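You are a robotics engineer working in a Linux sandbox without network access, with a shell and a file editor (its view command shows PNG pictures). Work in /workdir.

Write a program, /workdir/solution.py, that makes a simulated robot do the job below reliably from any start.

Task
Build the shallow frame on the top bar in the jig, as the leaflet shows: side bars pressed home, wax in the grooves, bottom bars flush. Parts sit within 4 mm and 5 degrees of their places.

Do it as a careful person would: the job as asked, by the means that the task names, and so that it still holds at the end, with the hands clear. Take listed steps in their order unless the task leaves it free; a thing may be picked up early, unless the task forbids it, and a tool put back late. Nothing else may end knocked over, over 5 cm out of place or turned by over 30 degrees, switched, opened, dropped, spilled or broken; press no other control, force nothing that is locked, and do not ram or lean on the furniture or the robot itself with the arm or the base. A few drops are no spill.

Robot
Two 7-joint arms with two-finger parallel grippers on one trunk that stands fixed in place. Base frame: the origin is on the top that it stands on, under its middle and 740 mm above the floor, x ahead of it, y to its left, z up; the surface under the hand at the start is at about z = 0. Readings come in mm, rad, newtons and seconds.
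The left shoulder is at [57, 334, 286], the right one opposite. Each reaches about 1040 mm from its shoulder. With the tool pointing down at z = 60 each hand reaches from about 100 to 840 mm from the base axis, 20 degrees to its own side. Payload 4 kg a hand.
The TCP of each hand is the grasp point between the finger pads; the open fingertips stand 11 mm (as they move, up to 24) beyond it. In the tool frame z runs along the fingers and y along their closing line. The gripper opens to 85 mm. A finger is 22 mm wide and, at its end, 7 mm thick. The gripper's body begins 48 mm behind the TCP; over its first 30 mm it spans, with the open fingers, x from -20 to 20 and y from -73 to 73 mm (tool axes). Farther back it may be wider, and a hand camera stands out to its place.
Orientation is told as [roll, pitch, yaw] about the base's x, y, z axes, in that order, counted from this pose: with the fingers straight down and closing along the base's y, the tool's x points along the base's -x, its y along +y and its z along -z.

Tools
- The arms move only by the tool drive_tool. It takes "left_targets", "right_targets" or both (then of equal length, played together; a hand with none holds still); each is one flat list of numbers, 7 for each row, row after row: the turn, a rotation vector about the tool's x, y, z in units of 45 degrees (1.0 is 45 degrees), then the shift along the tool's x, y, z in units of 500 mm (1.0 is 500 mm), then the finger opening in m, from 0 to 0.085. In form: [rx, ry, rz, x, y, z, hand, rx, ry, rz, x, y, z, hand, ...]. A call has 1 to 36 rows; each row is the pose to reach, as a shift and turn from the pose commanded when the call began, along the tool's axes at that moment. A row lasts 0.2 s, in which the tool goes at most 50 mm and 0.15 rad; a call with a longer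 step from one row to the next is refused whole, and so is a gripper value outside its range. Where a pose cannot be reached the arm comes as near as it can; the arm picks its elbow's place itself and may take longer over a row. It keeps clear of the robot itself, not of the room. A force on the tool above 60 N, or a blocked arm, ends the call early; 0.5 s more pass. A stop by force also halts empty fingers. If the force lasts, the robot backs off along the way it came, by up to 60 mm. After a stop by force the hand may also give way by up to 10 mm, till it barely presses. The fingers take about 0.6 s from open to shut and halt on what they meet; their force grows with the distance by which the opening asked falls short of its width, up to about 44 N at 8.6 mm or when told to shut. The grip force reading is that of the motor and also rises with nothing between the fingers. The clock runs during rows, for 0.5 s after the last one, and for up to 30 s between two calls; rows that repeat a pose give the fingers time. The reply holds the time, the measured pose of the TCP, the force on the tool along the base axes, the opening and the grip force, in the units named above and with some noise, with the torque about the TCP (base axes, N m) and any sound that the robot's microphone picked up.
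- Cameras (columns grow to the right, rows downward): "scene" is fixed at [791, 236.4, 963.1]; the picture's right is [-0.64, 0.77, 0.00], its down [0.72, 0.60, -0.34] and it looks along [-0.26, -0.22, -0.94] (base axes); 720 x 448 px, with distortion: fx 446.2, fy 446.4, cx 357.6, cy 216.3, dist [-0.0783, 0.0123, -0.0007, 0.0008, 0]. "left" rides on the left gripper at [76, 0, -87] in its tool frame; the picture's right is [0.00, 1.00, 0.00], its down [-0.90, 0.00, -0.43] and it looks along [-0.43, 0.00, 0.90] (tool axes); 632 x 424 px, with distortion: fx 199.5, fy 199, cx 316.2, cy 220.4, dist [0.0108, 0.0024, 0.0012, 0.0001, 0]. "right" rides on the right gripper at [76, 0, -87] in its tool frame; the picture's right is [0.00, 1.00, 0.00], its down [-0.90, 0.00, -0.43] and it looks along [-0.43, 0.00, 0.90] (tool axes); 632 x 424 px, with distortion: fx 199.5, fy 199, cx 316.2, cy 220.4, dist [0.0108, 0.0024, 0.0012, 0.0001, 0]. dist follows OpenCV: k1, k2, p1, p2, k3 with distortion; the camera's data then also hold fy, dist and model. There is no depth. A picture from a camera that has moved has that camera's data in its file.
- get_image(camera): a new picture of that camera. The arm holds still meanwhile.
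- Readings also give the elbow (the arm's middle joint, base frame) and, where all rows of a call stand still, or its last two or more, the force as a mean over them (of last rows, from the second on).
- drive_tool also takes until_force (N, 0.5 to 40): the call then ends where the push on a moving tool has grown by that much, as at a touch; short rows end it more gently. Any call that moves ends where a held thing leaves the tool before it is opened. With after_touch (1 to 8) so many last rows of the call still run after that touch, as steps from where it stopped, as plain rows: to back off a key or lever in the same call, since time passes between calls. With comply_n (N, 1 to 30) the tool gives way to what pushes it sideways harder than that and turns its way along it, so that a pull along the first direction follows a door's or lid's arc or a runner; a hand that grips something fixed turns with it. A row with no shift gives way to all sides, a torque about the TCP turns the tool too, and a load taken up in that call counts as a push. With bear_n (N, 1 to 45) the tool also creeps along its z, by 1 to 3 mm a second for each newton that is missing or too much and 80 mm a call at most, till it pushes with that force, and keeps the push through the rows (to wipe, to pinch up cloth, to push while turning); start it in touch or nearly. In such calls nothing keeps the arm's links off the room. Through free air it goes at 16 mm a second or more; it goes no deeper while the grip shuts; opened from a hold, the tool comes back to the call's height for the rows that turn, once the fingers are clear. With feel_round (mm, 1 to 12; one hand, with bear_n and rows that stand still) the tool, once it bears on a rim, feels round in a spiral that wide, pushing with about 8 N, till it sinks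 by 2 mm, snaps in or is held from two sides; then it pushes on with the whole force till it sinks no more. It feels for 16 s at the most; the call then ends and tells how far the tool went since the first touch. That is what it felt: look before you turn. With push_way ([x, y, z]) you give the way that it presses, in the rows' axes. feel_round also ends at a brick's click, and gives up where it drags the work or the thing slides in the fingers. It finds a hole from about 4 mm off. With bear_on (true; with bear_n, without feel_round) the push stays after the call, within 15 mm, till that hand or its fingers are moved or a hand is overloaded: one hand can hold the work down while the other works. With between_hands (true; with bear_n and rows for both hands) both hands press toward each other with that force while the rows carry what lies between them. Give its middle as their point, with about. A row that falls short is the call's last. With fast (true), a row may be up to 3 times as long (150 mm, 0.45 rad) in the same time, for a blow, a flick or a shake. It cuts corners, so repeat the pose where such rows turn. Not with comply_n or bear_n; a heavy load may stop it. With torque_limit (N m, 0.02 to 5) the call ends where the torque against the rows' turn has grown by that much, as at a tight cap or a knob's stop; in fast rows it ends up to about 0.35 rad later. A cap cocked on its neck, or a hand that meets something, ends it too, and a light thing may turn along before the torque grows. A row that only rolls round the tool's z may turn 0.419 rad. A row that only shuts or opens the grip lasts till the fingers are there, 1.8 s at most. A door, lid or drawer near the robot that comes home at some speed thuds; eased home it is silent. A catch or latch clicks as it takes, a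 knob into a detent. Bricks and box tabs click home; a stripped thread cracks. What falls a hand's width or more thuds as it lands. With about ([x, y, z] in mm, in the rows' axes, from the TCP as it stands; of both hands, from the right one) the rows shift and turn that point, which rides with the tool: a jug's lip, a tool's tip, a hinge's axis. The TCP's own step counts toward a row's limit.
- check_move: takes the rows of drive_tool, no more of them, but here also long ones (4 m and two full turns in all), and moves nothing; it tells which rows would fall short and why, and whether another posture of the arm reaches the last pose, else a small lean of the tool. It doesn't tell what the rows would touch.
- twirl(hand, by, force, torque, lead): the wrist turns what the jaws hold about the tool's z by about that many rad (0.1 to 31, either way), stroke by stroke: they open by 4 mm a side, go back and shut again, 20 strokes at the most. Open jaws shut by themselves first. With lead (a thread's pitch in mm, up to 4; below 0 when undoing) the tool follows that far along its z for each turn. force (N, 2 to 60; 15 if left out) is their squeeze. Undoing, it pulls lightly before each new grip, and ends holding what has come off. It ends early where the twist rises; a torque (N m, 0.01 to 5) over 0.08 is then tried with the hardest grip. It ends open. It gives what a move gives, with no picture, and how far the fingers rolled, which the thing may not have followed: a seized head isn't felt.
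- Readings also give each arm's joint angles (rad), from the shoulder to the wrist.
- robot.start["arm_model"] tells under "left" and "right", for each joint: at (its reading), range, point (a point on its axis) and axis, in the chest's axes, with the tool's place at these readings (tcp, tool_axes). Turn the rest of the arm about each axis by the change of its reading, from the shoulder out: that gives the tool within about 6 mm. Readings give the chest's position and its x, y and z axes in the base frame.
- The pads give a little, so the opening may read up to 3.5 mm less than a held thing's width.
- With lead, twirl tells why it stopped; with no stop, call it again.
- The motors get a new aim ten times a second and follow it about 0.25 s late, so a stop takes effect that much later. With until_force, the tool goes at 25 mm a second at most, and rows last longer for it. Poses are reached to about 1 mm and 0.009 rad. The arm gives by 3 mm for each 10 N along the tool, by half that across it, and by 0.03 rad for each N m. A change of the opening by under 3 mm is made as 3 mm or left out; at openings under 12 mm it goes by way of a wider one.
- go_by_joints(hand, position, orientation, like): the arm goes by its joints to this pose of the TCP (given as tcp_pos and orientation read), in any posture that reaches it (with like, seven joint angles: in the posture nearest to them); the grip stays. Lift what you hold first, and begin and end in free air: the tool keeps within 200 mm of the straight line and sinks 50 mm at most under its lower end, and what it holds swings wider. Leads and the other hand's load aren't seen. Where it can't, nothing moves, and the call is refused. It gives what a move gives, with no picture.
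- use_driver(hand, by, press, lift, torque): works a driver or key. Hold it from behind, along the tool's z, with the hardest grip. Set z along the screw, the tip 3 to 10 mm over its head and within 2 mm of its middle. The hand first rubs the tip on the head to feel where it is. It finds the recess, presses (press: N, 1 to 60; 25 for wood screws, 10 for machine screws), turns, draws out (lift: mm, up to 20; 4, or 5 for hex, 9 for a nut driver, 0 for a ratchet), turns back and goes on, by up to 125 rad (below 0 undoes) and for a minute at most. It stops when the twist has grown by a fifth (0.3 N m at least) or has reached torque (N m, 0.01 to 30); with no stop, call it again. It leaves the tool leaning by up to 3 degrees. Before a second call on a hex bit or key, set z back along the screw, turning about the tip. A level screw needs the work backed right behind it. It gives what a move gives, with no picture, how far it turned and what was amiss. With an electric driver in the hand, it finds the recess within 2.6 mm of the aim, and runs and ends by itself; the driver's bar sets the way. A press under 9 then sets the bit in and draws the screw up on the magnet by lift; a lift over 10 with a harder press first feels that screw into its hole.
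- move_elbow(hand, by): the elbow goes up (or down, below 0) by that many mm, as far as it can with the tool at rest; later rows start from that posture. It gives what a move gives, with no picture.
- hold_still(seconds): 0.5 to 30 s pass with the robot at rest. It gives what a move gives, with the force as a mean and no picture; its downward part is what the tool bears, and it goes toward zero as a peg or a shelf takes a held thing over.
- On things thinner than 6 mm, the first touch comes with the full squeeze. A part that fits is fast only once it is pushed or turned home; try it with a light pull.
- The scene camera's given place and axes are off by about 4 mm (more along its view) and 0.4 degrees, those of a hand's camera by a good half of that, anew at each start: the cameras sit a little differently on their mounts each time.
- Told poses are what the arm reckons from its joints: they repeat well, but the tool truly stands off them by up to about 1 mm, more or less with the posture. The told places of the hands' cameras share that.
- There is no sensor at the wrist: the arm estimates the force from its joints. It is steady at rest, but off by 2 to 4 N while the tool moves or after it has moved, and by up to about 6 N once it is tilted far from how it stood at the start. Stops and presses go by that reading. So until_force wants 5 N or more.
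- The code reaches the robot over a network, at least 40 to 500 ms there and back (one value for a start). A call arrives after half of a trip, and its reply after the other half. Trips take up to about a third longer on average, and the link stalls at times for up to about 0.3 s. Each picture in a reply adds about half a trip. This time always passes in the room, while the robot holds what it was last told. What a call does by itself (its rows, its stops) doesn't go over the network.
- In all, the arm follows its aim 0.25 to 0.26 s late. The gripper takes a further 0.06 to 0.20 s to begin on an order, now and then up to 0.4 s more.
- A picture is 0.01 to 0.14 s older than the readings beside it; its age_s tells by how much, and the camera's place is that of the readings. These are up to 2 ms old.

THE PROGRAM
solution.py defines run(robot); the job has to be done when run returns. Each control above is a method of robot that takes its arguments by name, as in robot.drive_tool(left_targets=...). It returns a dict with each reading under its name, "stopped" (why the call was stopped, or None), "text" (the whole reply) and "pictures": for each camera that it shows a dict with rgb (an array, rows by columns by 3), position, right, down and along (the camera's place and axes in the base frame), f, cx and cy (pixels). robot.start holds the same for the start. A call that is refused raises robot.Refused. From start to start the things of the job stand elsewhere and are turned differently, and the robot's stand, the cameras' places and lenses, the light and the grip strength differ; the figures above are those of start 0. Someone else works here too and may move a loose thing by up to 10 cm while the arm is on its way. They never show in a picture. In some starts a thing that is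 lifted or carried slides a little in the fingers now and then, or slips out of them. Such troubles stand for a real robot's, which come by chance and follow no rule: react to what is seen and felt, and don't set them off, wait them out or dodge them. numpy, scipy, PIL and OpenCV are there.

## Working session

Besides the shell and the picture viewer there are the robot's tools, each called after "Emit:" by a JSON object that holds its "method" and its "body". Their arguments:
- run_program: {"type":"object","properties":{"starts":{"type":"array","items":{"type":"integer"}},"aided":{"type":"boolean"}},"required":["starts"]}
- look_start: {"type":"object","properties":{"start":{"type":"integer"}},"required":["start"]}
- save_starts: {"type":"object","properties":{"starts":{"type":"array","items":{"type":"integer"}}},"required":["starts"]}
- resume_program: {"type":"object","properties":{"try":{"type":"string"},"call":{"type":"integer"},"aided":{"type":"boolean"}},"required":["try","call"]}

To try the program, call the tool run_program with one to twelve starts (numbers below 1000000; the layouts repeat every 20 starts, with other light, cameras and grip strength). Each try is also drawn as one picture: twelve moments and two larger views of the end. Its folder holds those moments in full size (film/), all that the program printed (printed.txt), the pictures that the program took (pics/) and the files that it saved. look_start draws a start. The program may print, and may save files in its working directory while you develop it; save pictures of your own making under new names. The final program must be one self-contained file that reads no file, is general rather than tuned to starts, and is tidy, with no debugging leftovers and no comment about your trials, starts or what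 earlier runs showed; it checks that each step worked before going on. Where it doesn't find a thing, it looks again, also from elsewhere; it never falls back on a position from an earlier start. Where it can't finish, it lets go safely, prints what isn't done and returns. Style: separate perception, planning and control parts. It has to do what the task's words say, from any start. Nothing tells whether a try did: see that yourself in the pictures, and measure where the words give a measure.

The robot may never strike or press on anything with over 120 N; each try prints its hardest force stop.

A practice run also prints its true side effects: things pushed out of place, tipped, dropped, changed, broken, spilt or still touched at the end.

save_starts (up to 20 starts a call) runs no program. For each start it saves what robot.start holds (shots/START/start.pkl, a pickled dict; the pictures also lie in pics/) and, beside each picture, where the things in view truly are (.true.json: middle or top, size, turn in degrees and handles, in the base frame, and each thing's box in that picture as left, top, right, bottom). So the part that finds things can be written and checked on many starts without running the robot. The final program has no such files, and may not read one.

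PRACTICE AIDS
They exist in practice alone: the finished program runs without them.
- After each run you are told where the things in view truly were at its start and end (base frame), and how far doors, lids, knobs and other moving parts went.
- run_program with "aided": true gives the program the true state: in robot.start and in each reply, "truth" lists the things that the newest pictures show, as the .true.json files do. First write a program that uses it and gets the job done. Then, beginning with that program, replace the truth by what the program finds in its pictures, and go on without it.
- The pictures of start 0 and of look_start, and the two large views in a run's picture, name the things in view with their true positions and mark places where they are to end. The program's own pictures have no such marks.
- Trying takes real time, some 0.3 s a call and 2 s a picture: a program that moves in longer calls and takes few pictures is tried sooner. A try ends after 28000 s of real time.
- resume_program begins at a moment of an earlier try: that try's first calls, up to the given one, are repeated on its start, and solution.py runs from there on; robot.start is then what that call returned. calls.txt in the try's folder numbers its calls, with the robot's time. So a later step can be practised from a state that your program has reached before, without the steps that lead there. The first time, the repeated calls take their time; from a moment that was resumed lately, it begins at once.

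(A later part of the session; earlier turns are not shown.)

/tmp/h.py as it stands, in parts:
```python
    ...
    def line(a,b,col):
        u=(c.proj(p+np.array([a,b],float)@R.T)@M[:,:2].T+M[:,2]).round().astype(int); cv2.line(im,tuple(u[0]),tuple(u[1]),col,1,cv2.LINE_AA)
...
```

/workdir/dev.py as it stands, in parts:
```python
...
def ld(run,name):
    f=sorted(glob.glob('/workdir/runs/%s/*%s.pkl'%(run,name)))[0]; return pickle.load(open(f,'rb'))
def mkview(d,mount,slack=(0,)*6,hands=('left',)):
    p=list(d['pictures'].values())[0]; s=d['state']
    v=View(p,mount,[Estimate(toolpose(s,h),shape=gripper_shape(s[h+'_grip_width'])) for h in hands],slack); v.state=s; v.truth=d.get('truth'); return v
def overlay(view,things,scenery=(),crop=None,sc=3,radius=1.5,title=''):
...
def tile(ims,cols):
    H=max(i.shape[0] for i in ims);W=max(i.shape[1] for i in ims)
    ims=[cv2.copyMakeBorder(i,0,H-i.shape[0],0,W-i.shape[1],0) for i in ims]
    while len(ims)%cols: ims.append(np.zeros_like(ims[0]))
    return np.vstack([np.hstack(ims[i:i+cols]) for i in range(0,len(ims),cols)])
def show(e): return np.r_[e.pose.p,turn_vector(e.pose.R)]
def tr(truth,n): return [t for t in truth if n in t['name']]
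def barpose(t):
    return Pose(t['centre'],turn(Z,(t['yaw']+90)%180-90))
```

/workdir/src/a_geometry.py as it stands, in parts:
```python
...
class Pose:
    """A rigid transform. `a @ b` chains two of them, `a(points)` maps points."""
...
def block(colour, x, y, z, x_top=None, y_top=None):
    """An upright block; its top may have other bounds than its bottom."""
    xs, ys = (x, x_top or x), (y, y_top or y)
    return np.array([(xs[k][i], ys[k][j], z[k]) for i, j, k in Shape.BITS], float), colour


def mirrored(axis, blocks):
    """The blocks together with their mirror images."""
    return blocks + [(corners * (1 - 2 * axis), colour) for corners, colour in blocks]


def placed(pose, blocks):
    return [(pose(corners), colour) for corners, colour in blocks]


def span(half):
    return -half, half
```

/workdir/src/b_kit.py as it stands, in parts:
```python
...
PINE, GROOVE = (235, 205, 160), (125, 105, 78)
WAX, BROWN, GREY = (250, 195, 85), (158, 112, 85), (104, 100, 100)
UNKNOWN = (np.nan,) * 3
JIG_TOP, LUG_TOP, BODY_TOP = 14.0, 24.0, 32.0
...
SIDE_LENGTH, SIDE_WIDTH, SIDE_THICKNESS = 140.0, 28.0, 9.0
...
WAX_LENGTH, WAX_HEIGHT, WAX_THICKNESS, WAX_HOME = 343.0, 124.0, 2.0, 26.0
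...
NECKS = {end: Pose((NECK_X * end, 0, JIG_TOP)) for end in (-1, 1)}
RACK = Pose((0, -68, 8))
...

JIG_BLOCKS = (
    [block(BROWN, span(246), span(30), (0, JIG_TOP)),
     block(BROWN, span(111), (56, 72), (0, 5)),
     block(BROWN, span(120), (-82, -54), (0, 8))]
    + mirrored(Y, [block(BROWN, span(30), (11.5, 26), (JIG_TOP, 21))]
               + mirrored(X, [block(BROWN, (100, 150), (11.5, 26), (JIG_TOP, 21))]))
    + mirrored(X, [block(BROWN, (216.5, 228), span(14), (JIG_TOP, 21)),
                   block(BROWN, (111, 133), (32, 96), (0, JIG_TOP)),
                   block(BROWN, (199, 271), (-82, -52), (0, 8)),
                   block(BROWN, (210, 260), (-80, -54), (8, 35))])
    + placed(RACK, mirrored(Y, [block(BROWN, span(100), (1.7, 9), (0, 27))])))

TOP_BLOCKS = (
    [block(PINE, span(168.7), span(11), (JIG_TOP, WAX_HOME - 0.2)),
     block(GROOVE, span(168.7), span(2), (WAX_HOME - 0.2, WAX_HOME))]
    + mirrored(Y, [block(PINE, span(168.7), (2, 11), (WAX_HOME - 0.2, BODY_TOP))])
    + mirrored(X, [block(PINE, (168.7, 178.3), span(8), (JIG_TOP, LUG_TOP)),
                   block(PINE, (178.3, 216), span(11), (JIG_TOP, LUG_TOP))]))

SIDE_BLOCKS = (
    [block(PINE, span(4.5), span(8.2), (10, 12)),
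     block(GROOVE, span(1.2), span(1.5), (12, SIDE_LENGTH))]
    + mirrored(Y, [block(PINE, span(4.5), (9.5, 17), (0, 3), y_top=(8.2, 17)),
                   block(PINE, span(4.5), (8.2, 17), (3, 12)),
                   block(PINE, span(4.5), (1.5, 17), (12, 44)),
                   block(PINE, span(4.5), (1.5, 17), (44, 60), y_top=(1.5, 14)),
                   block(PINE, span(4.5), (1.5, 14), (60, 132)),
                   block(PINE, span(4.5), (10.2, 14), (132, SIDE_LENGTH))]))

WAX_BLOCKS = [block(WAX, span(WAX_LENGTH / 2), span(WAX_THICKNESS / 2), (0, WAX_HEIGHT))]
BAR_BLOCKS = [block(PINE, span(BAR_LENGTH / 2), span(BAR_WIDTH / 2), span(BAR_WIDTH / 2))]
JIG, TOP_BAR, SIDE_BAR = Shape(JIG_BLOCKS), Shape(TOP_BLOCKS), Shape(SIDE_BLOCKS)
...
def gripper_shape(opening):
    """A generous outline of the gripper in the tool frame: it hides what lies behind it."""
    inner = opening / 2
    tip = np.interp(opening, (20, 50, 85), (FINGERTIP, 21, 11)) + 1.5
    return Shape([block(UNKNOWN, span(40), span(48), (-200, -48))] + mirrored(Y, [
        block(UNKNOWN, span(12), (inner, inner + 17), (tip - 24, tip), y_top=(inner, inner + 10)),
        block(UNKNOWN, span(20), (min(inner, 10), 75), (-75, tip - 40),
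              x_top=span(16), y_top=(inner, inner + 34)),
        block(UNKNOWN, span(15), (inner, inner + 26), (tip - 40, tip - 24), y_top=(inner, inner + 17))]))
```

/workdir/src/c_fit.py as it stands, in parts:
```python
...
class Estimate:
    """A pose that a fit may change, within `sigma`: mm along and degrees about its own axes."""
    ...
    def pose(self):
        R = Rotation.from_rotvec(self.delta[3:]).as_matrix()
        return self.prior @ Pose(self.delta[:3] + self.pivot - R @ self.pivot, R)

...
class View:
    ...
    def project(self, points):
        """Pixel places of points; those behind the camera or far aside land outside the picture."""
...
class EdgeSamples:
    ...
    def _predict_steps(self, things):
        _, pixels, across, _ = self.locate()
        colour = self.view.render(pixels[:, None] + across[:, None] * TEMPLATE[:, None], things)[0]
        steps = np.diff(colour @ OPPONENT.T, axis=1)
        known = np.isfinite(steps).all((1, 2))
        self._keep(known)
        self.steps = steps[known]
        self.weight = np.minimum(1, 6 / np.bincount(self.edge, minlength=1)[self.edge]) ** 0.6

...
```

```bash
cd /workdir && python - <<'E'
import re
s=open('src/c_fit.py').read()
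s=s.replace("""        known = np.isfinite(steps).all((1, 2))
""","""        known = np.nan_to_num(np.linalg.norm(steps, axis=(1, 2))) > 15
""")
open('src/c_fit.py','w').write(s)
E
rm -f v/a.png v/b.png; python t1.py
```

```text
018_start1 0.4s mount [ 1.78 -0.77 -1.6  -0.04  0.19 -0.39] top [579.6   31.31  -0.04] sup [0.84 0.94 0.7  0.81]
      wax [579.63 -35.77   8.     1.26   0.    -0.06] sides [345.04 -34.62 147.99] [813.72 -35.52 147.98]
018_start2 0.4s mount [ 0.01  2.77 -3.37 -0.1   0.23  0.02] top [580.17  32.53   0.05] sup [0.83 0.87 0.78 0.79]
      wax [580.25 -34.58   8.     1.27   0.     0.04] sides [345.6  -34.06 148.  ] [814.57 -34.08 147.98]
018_start3 0.4s mount [ 0.6   3.38  2.12 -0.07 -0.19 -0.29] top [579.4   31.82   0.06] sup [0.85 0.93 0.83 0.86]
      wax [579.57 -35.36   8.     1.32   0.     0.04] sides [344.81 -34.9  147.99] [813.96 -34.89 147.96]
018_start4 0.4s mount [-0.13  1.57 -1.42  0.15 -0.06  0.27] top [580.04  32.08   0.04] sup [0.86 0.94 0.72 0.82]
      wax [580.   -35.06   8.     1.39   0.     0.02] sides [345.11 -34.8  148.  ] [814.43 -34.85 147.97]
018_start5 0.4s mount [-0.09 -0.55 -2.4   0.17  0.19 -0.05] top [580.19  31.66   0.06] sup [0.86 0.95 0.69 0.8 ]
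      wax [580.56 -35.44   8.     1.14   0.     0.04] sides [345.8  -34.62 147.99] [814.22 -34.41 147.99]
018_start6 0.4s mount [ 1.05 -0.6   0.7  -0.04  0.24 -0.26] top [580.37  31.8    0.03] sup [0.86 0.96 0.85 0.95]
      wax [580.38 -35.29   8.     1.33   0.    -0.02] sides [345.71 -34.58 147.99] [814.76 -34.94 147.98]
018_start7 0.4s mount [ 0.89 -1.69 -1.56 -0.05  0.1  -0.03] top [579.57  32.     0.02] sup [0.83 0.81 0.76 0.74]
      wax [579.4  -35.     8.     1.24   0.     0.02] sides [344.97 -34.21 147.99] [813.21 -34.61 147.99]
018_start8 0.4s mount [ 1.66  2.14  2.32 -0.12  0.2   0.13] top [580.03  32.71  -0.04] sup [0.83 0.94 0.67 0.85]
      wax [580.06 -34.45   8.     1.43   0.    -0.06] sides [345.21 -33.82 147.99] [814.39 -34.83 147.98]
018_start9 0.4s mount [ 1.4   2.1  -1.88 -0.15  0.04  0.17] top [578.77  32.14  -0.03] sup [0.84 0.96 0.73 0.82]
      wax [578.87 -34.96   8.     1.49   0.    -0.05] sides [344.11 -34.38 148.  ] [813.03 -35.21 147.96]
018_start12 0.4s mount [ 0.24  1.77  0.15 -0.02  0.32  0.12] top [480.29  32.34  -0.02] sup [0.85 0.93 0.68 0.81]
      wax [480.27 -34.71   8.     1.43   0.    -0.04] sides [245.37 -33.88 147.99] [714.35 -34.91 147.98]
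```

View /workdir/v/a.png

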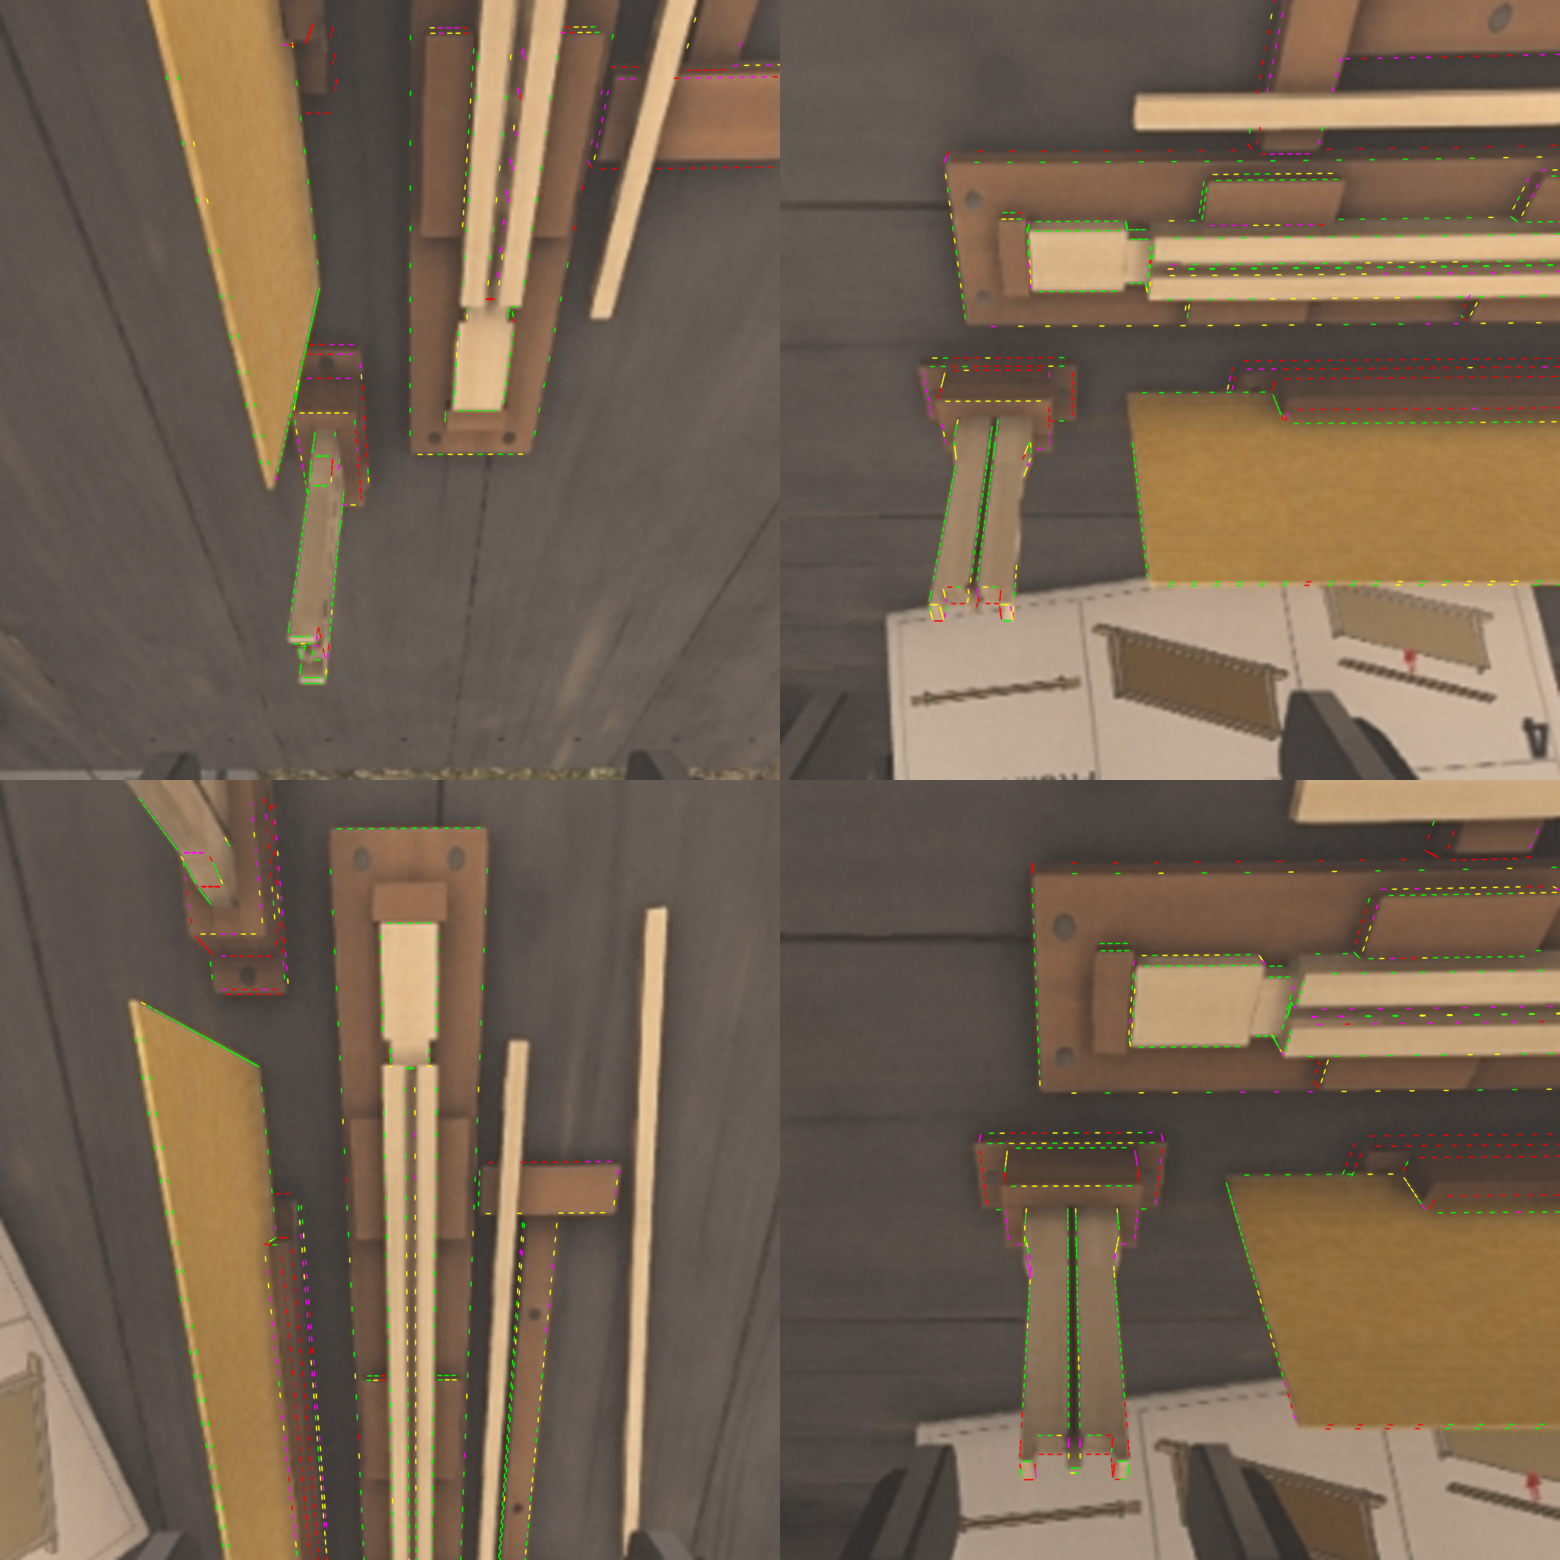

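View /workdir/v/b.png

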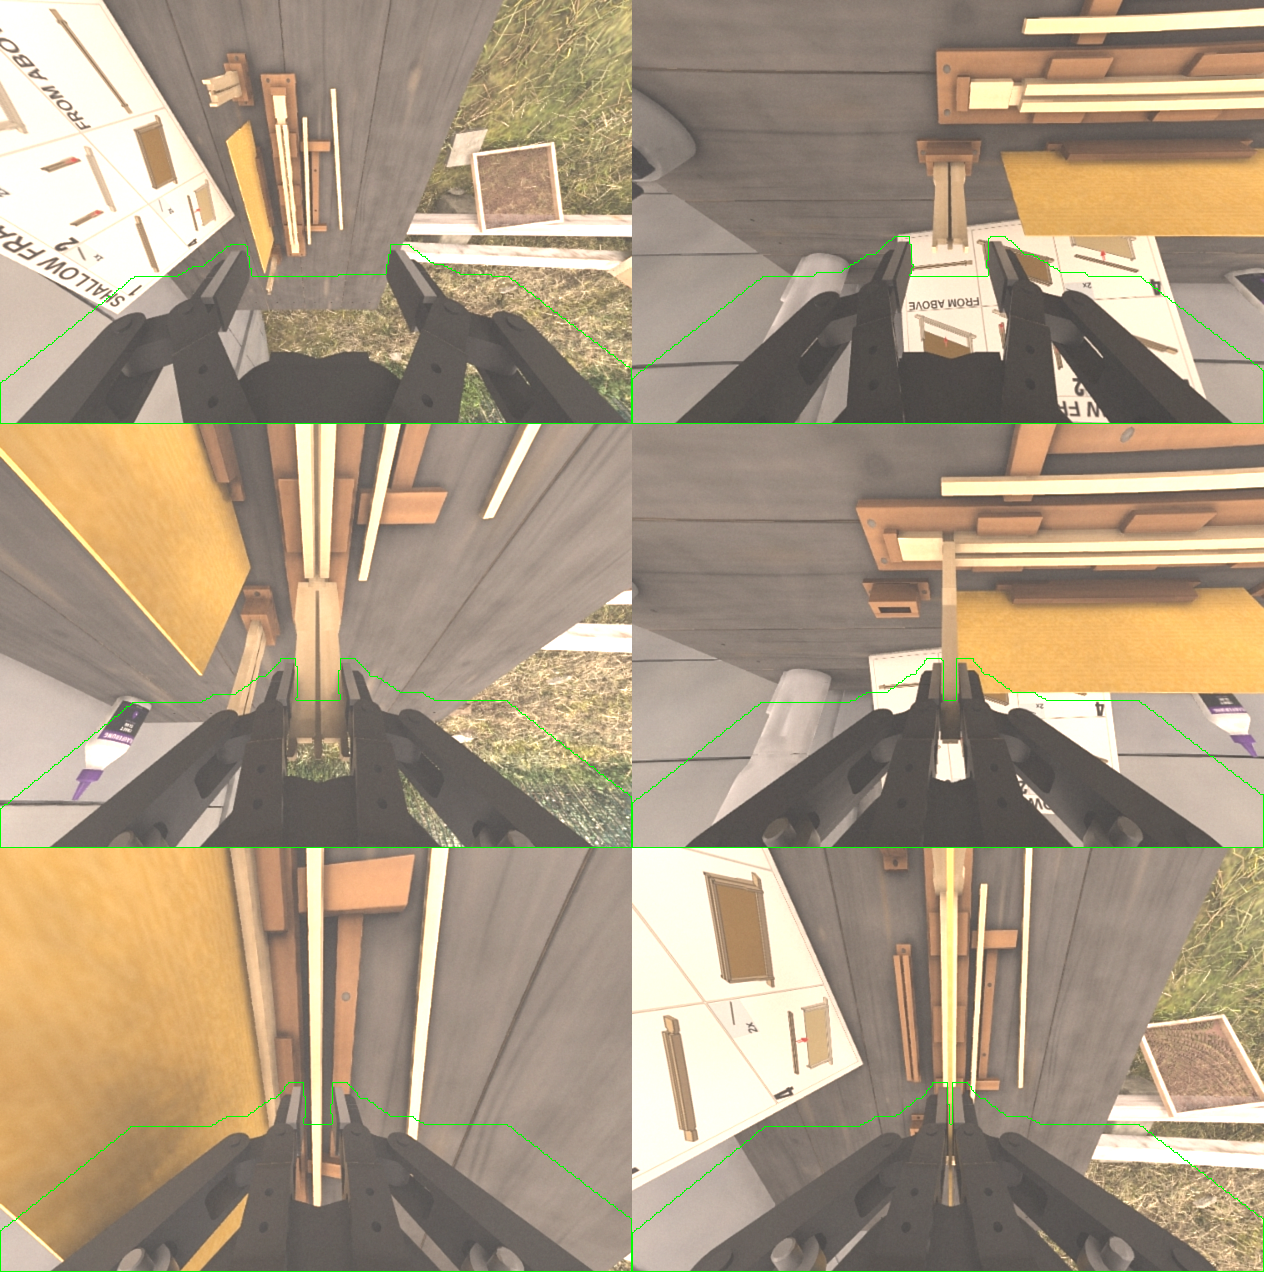

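```bash
cd /workdir && ls runs/018_start6 | tr '\n' ' ' && cat > t2.py <<'E'
from dev import *
def crop(run,name,box,sc):
    d=ld(run,name); im=list(d['pictures'].values())[0]['rgb'][:,:,::-1]
    x0,y0,x1,y1=box; return cv2.resize(np.ascontiguousarray(im[y0:y1,x0:x1]),None,fx=sc,fy=sc,interpolation=cv2.INTER_CUBIC)
r='018_start6'
cv2.imwrite('v/a.png',tile([crop(r,n,b,5) for n,b in (('pre1',(276,140,356,270)),('grip1',(276,140,356,350)),('far_done',(276,140,356,290)),('near_done',(276,120,356,290)))],4))
E
python t2.py
```

```text
01_over.pkl 01_over.png 01_wax_hr.pkl 01_wax_hr.png 02_scene.pkl 02_scene.png 03_vfar.pkl 03_vfar.png 04_vmid.pkl 04_vmid.png 05_vnear.pkl 05_vnear.png 06_s.pkl 06_s.png 07_pre1.pkl 07_pre1.png 08_grip1.pkl 08_grip1.png 09_carry1.pkl 09_carry1.png 10_far_h60.pkl 10_far_h60.png 11_far_h24.pkl 11_far_h24.png 12_far_in.pkl 12_far_in.png 13_far_done.pkl 13_far_done.png 14_s.pkl 14_s.png 15_pre2.pkl 15_pre2.png 16_grip2.pkl 16_grip2.png 17_carry2.pkl 17_carry2.png 18_near_h60.pkl 18_near_h60.png 19_near_h24.pkl 19_near_h24.png 20_near_in.pkl 20_near_in.png 21_near_done.pkl 21_near_done.png 22_fnear.pkl 22_fnear.png 23_ffar.pkl 23_ffar.png 24_s.pkl 24_s.png 25_prew.pkl 25_prew.png 26_wax_h.pkl 26_wax_h.png 27_wax_hs.pkl 27_wax_hs.png 28_wax_done.pkl 28_wax_done.png 29_bars0.pkl 29_bars0.png 30_s.pkl 30_s.png 31_preb0.pkl 31_preb0.png 32_bar_h0.pkl 32_bar_h0.png 33_bar_hs0.pkl 33_bar_hs0.png 34_bars1.pkl 34_bars1.png 35_s.pkl 35_s.png 36_preb1.pkl 36_preb1.png 37_drop.pkl 37_drop.png 38_drop_s.pkl 38_drop_s.png calls.txt film film.png pics printed.txt solution.py 
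```

View /workdir/v/a.png

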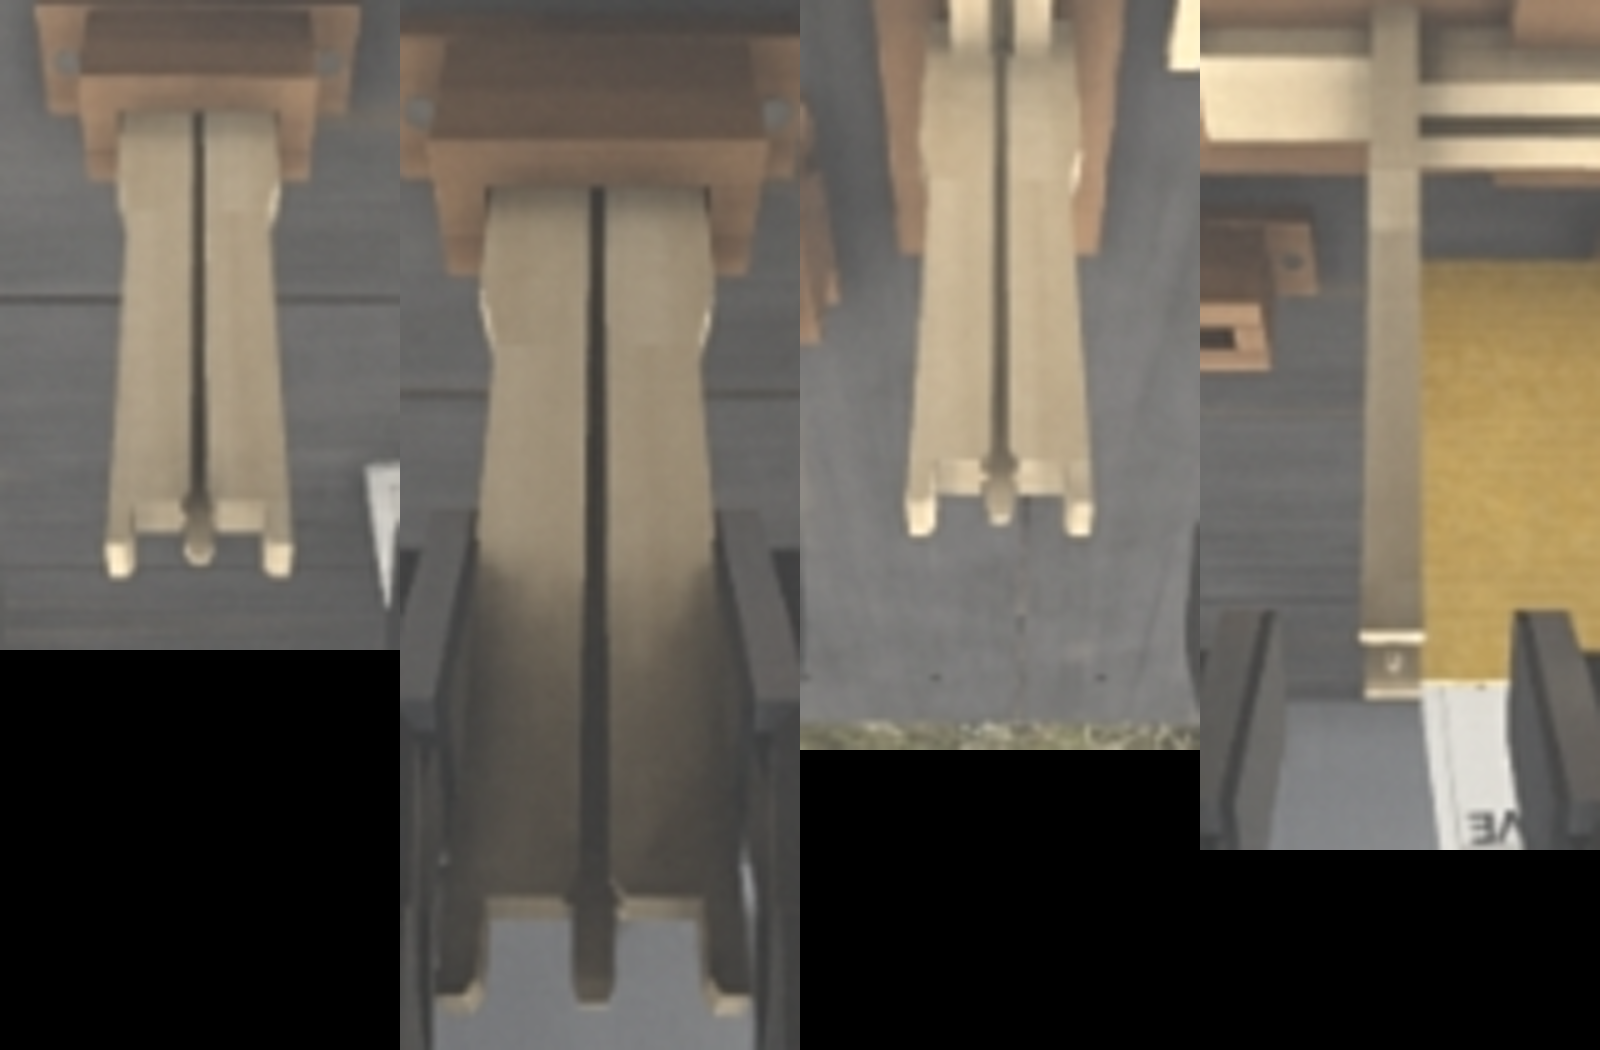

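```bash
cd /workdir && cat >> dev.py <<'E'
RUNS=['018_start%d'%i for i in (1,2,3,4,5,6,7,8,9,12)]
def survey(run):
    mount=Estimate(Pose(),(2,2,2,.3,.3,.3))
    vs=[mkview(ld(run,n),mount,(.3,.3,.3,.02,.02,.02)) for n in ('over','vfar','vmid','vnear','pre1')]
    K=Pose(tr(vs[0].truth,'top bar')[0]['centre'])@Pose((0,0,-23))
    top=Estimate(K,(5,5,0,0,0,1),TOP_BAR); jig=Estimate(K,shape=JIG)
    sides=[Estimate(K@HOLDERS[e],(2,2,0,1,1,1),SIDE_BAR) for e in (-1,1)]
    wax=Estimate(K@RACK,(3,1,0,1.5,0,.3),WAX_SHEET)
    bars=[Estimate(barpose(t),shape=BOTTOM_BAR) for t in tr(vs[0].truth,'bottom')]
    fit(vs,[top,wax]+sides,[jig]+bars)
    import types
    return types.SimpleNamespace(mount=Estimate(mount.pose),vs=vs,K=K,top=top,jig=jig,sides=sides,wax=wax,bars=bars,run=run)
def rectify(view,pose,org,a,b,ra,rb,sc):
    u=np.arange(ra[0],ra[1],1/sc)+.5/sc; v=np.arange(rb[1],rb[0],-1/sc)-.5/sc
    P=np.array(org,float)+u[None,:,None]*a+v[:,None,None]*b
    return cv2.remap(view.rgb[:,:,::-1].astype(np.float32),view.project(pose(P)).astype(np.float32),None,cv2.INTER_CUBIC)
def gridded(im,ra,rb,sc,step=5,gain=None):
    im=np.clip(im*(gain or 240/np.percentile(im,99.5)),0,255).astype(np.uint8).copy(); o=im.copy()
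    for u in np.arange(np.ceil(ra[0]/step)*step,ra[1],step):
        x=int(round((u-ra[0])*sc)); cv2.line(o,(x,0),(x,9999),(255,255,0),1); cv2.putText(im,'%d'%u,(x+2,12),0,.35,(0,0,255)); cv2.putText(o,'%d'%u,(x+2,12),0,.35,(0,0,255))
    for v in np.arange(np.ceil(rb[0]/step)*step,rb[1],step):
        y=int(round((rb[1]-v)*sc)); cv2.line(o,(0,y),(9999,y),(255,255,0),1); cv2.putText(im,'%d'%v,(0,y-2),0,.35,(0,0,255)); cv2.putText(o,'%d'%v,(0,y-2),0,.35,(0,0,255))
    return cv2.addWeighted(im,.7,o,.3,0)
E
cat > t2.py <<'E'
from dev import *
acc={}
for run in RUNS:
    S=survey(run)
    for nm,rb in (('pre1',(20,150)),('grip1',(20,150))):
        v=mkview(ld(run,nm),S.mount)
        e=Estimate(S.sides[0].pose,(1,1,0,.5,.5,.5),SIDE_BAR); fit([v],[e],[S.jig,S.wax])
        for x in (4.5,):
            acc.setdefault((nm,x),[]).append(rectify(v,e.pose,(x,0,0),Y,Z,(-22,22),rb,8))
    v=mkview(ld(run,'far_h24'),S.mount); t=min(tr(v.truth,'side'),key=lambda t:np.linalg.norm(np.array(t['centre'])-v.state['left_tcp_pos']))
    e=Estimate(Pose(t['centre'])@Pose((0,0,-70)),(1,1,.5,1,1,1),SIDE_BAR,(0,0,70)); fit([v],[e],[S.jig,S.wax,S.top])
    acc.setdefault(('far',0),[]).append(rectify(v,e.pose,(-4.5,0,0),Y,Z,(-22,22),(-10,120),8))
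    acc.setdefault(('far',1),[]).append(rectify(v,e.pose,(-4.5,0,0),Y,Z,(-22,22),(20,150),8))
cv2.imwrite('v/a.png',tile([gridded(np.mean(a,0),(-22,22),(-10,120) if k==('far',0) else (20,150),8) for k,a in acc.items()],4))
E
rm v/a.png; python t2.py
```

```text
(no output)
```

View /workdir/v/a.png

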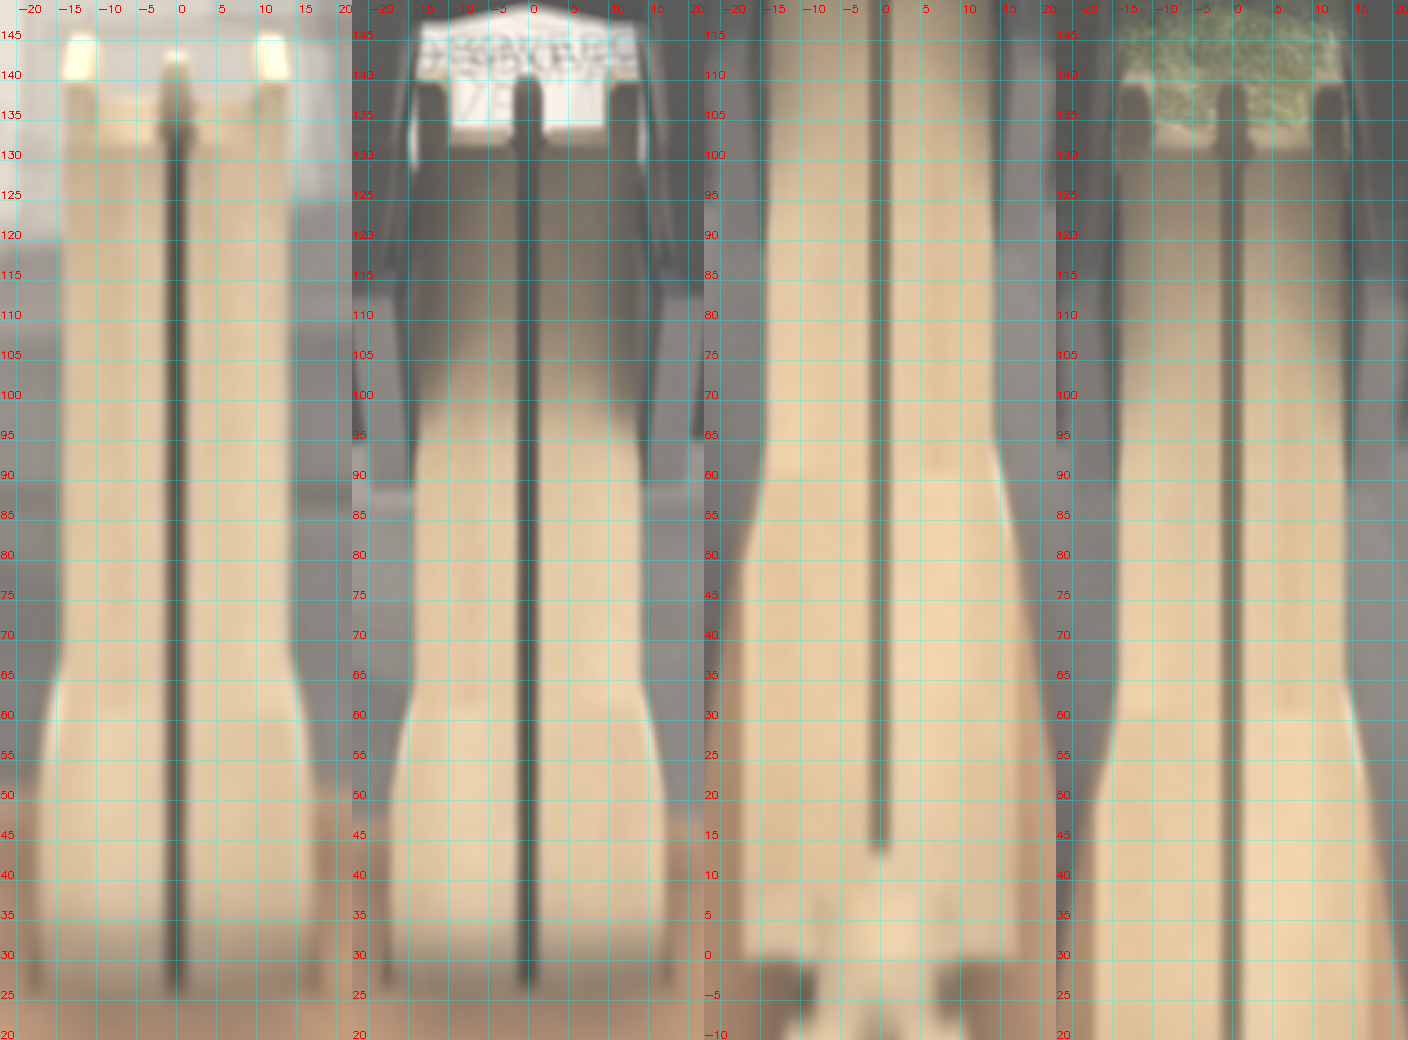

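```bash
cd /workdir && cat > t2.py <<'E'
from dev import *
acc={}
for run in RUNS:
    S=survey(run)
    for nm,z,rx in (('vmid',14,(-40,280)),('vnear',14,(-280,40)),('vfar',14,(-40,280))):
        v=mkview(ld(run,nm),S.mount)
        acc.setdefault((nm,rx),[]).append(rectify(v,S.top.pose,(0,0,z),X,Y,rx,(-10,104),4))
cv2.imwrite('v/a.png',tile([gridded(np.median(a,0),k[1],(-10,104),4,10) for k,a in acc.items()],1))
E
rm v/a.png; python t2.py
```

```text
(no output)
```

View /workdir/v/a.png

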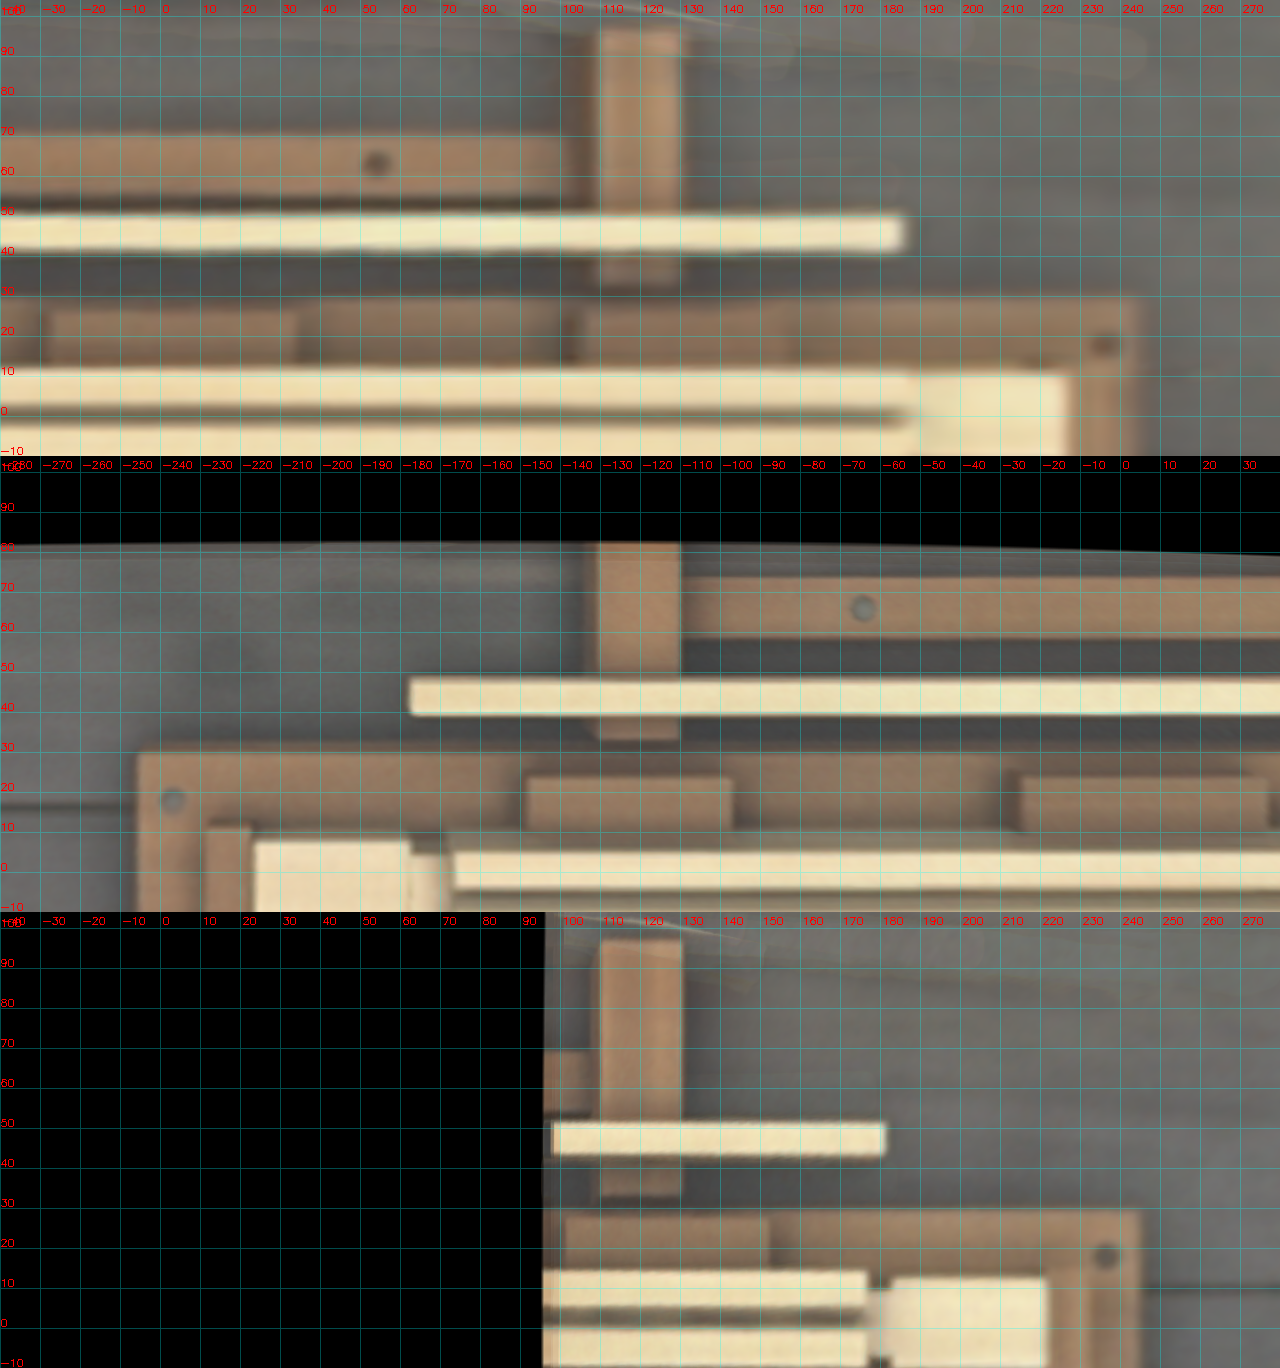

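```bash
cd /workdir && python - <<'E'
s=open('src/b_kit.py').read()
a=s.index('JIG_BLOCKS = ('); b=s.index('WAX_BLOCKS =')
s=s[:a]+'''JIG_BLOCKS = (
    [block(BROWN, span(246), span(30), (0, JIG_TOP)),
     block(BROWN, span(110), (57, 73), (0, 5)),
     block(BROWN, span(118), (-80, -56), (0, 8))]
    + mirrored(Y, [block(BROWN, span(30), (11.5, 26), (JIG_TOP, 21))]
               + mirrored(X, [block(BROWN, (100, 150), (11.5, 26), (JIG_TOP, 21))]))
    + mirrored(X, [block(BROWN, (216.5, 228), span(14), (JIG_TOP, 21)),
                   block(BROWN, (110, 130), (33, 97), (0, JIG_TOP)),
                   block(BROWN, (200, 270), (-81, -53), (0, 8)),
                   block(BROWN, (211, 259), (-80, -54), (8, 35))])
    + placed(RACK, mirrored(Y, [block(BROWN, span(100), (1.7, 8), (0, 27))])))

TOP_BLOCKS = (
    [block(PINE, span(168.7), span(11), (JIG_TOP, WAX_HOME - 0.2)),
     block(GROOVE, span(168.7), span(2), (WAX_HOME - 0.2, WAX_HOME))]
    + mirrored(Y, [block(PINE, span(168.7), (2, 11), (WAX_HOME - 0.2, BODY_TOP))])
    + mirrored(X, [block(PINE, (168.7, 178.3), span(8), (JIG_TOP, LUG_TOP)),
                   block(PINE, (178.3, 216), span(11), (JIG_TOP, LUG_TOP))]))

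SIDE_BLOCKS = (
    [block(PINE, span(4.5), span(8.2), (10, 13)),
     block(GROOVE, span(1.5), span(1.4), (13, 132)),
     block(PINE, span(1.5), span(1.9), (132, SIDE_LENGTH))]
    + mirrored(Y, [block(PINE, span(4.5), (8.2, 17), (0, 13)),
                   block(PINE, span(4.5), (1.4, 17), (13, 49)),
                   block(PINE, span(4.5), (1.4, 17), (49, 62), y_top=(1.4, 14)),
                   block(PINE, span(4.5), (1.4, 14), (62, 132)),
                   block(PINE, span(4.5), (10.1, 14), (132, SIDE_LENGTH), y_top=(10.6, 14))]))

'''+s[b:]
s=s.replace("[block(UNKNOWN, span(40), span(48), (-200, -48))]","[block(UNKNOWN, span(21), span(48), (-200, -49)),\n                  block(UNKNOWN, span(40), span(48), (-200, -64))]")
s=s.replace("(min(inner, 10), 75), (-75, tip - 40)","(inner, 75), (-75, tip - 40)")
open('src/b_kit.py','w').write(s)
E
cat > t2.py <<'E'
from dev import *
for run in RUNS:
    S=survey(run)
    try: vs=[mkview(ld(run,n),S.mount,(.3,.3,.3,.02,.02,.02)) for n in ('near_done','fnear','ffar')]
    except Exception as e: print(run,'-'); continue
    top=Estimate(S.top.pose,(1,1,.3,1,.05,.2),TOP_BAR,(0,0,14))
    sd=[Estimate(S.top.pose@NECKS[e],(1,1,1,2,1,1),SIDE_BAR) for e in (-1,1)]
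    fit(vs,[top]+sd,[S.jig,S.wax]+S.bars)
    print(run,'top',show(top),'sup',np.array([x.support for x in [top]+sd]))
    print('    ',*[show(Estimate((top.pose@NECKS[e]).inv@s.pose)) for e,s in zip((-1,1),sd)],[(t['centre'],t['tilt']) for t in tr(vs[1].truth,'side')])
    if run=='018_start4':
        cv2.imwrite('v/a.png',tile([overlay(v,[top]+sd,[S.jig,S.wax]+S.bars,(236,0,396,330)) for v in vs],3))
E
rm v/a.png; python t2.py
```

```text
018_start1 top [580.59  30.88   0.12  -1.24  -0.05  -0.03] sup [0.9  0.58 0.83]
     [-0.22  0.11  0.16  1.08 -0.01 -0.89] [ 0.18 -0.04  0.93  0.96 -0.82  0.44] [([407.0, 32.0, 84.0], 0), ([754.0, 32.0, 84.0], 0)]
018_start2 top [580.19  32.36   0.19  -0.53   0.02  -0.05] sup [0.85 0.69 0.81]
     [-0.03 -0.09  1.37  0.4  -0.26  0.22] [ 0.36  0.08  0.5   0.43 -0.55  1.01] [([406.0, 32.0, 84.0], 0), ([753.0, 32.0, 84.0], 0)]
018_start3 -
018_start4 top [580.39  32.26   0.05  -0.08  -0.01  -0.1 ] sup [0.85 0.67 0.86]
     [-0.38 -0.3   0.41 -0.11  0.32  0.26] [-0.09  0.13  0.48  0.15 -0.07  0.25] [([407.0, 32.0, 84.0], 0), ([754.0, 32.0, 84.0], 0)]
018_start5 top [580.85  31.87  -0.04  -0.31   0.01   0.08] sup [0.89 0.63 0.85]
     [-0.1   0.02  0.15  0.09  0.06 -0.1 ] [ 0.38 -0.14  0.77  0.08 -0.54  0.11] [([407.0, 32.0, 84.0], 0), ([754.0, 32.0, 84.0], 0)]
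018_start6 top [579.98  31.78   0.12  -0.22  -0.01   0.05] sup [0.86 0.75 0.82]
     [-0.1   0.21  0.23  0.19  0.08 -0.18] [ 0.48  0.05  1.37  0.12 -0.86 -0.1 ] [([406.0, 32.0, 84.0], 0), ([753.0, 32.0, 84.0], 0)]
018_start7 -
018_start8 top [580.36  32.52   0.09  -0.9   -0.04  -0.1 ] sup [0.91 0.6  0.75]
     [-0.06  0.12  0.18  0.86  0.16  0.07] [ 0.69 -0.05  0.75  0.81 -0.46  0.56] [([407.0, 32.0, 84.0], 0), ([754.0, 32.0, 84.0], 0)]
018_start9 top [579.04  31.61   0.41  -1.03   0.07  -0.13] sup [0.87 0.65 0.83]
     [-0.22  0.51 -0.39  1.18 -0.03 -0.  ] [ 0.47  0.44  0.88  1.17 -1.01  0.3 ] [([406.0, 32.0, 84.0], 0), ([753.0, 32.0, 84.0], 0)]
018_start12 top [480.55  32.06   0.3   -0.25  -0.02  -0.15] sup [0.87 0.61 0.82]
     [-0.27 -0.04 -0.27  0.15  0.19  0.12] [ 0.18  0.06  0.77  0.22 -0.5   0.21] [([306.0, 32.0, 84.0], 0), ([653.0, 32.0, 84.0], 0)]
```

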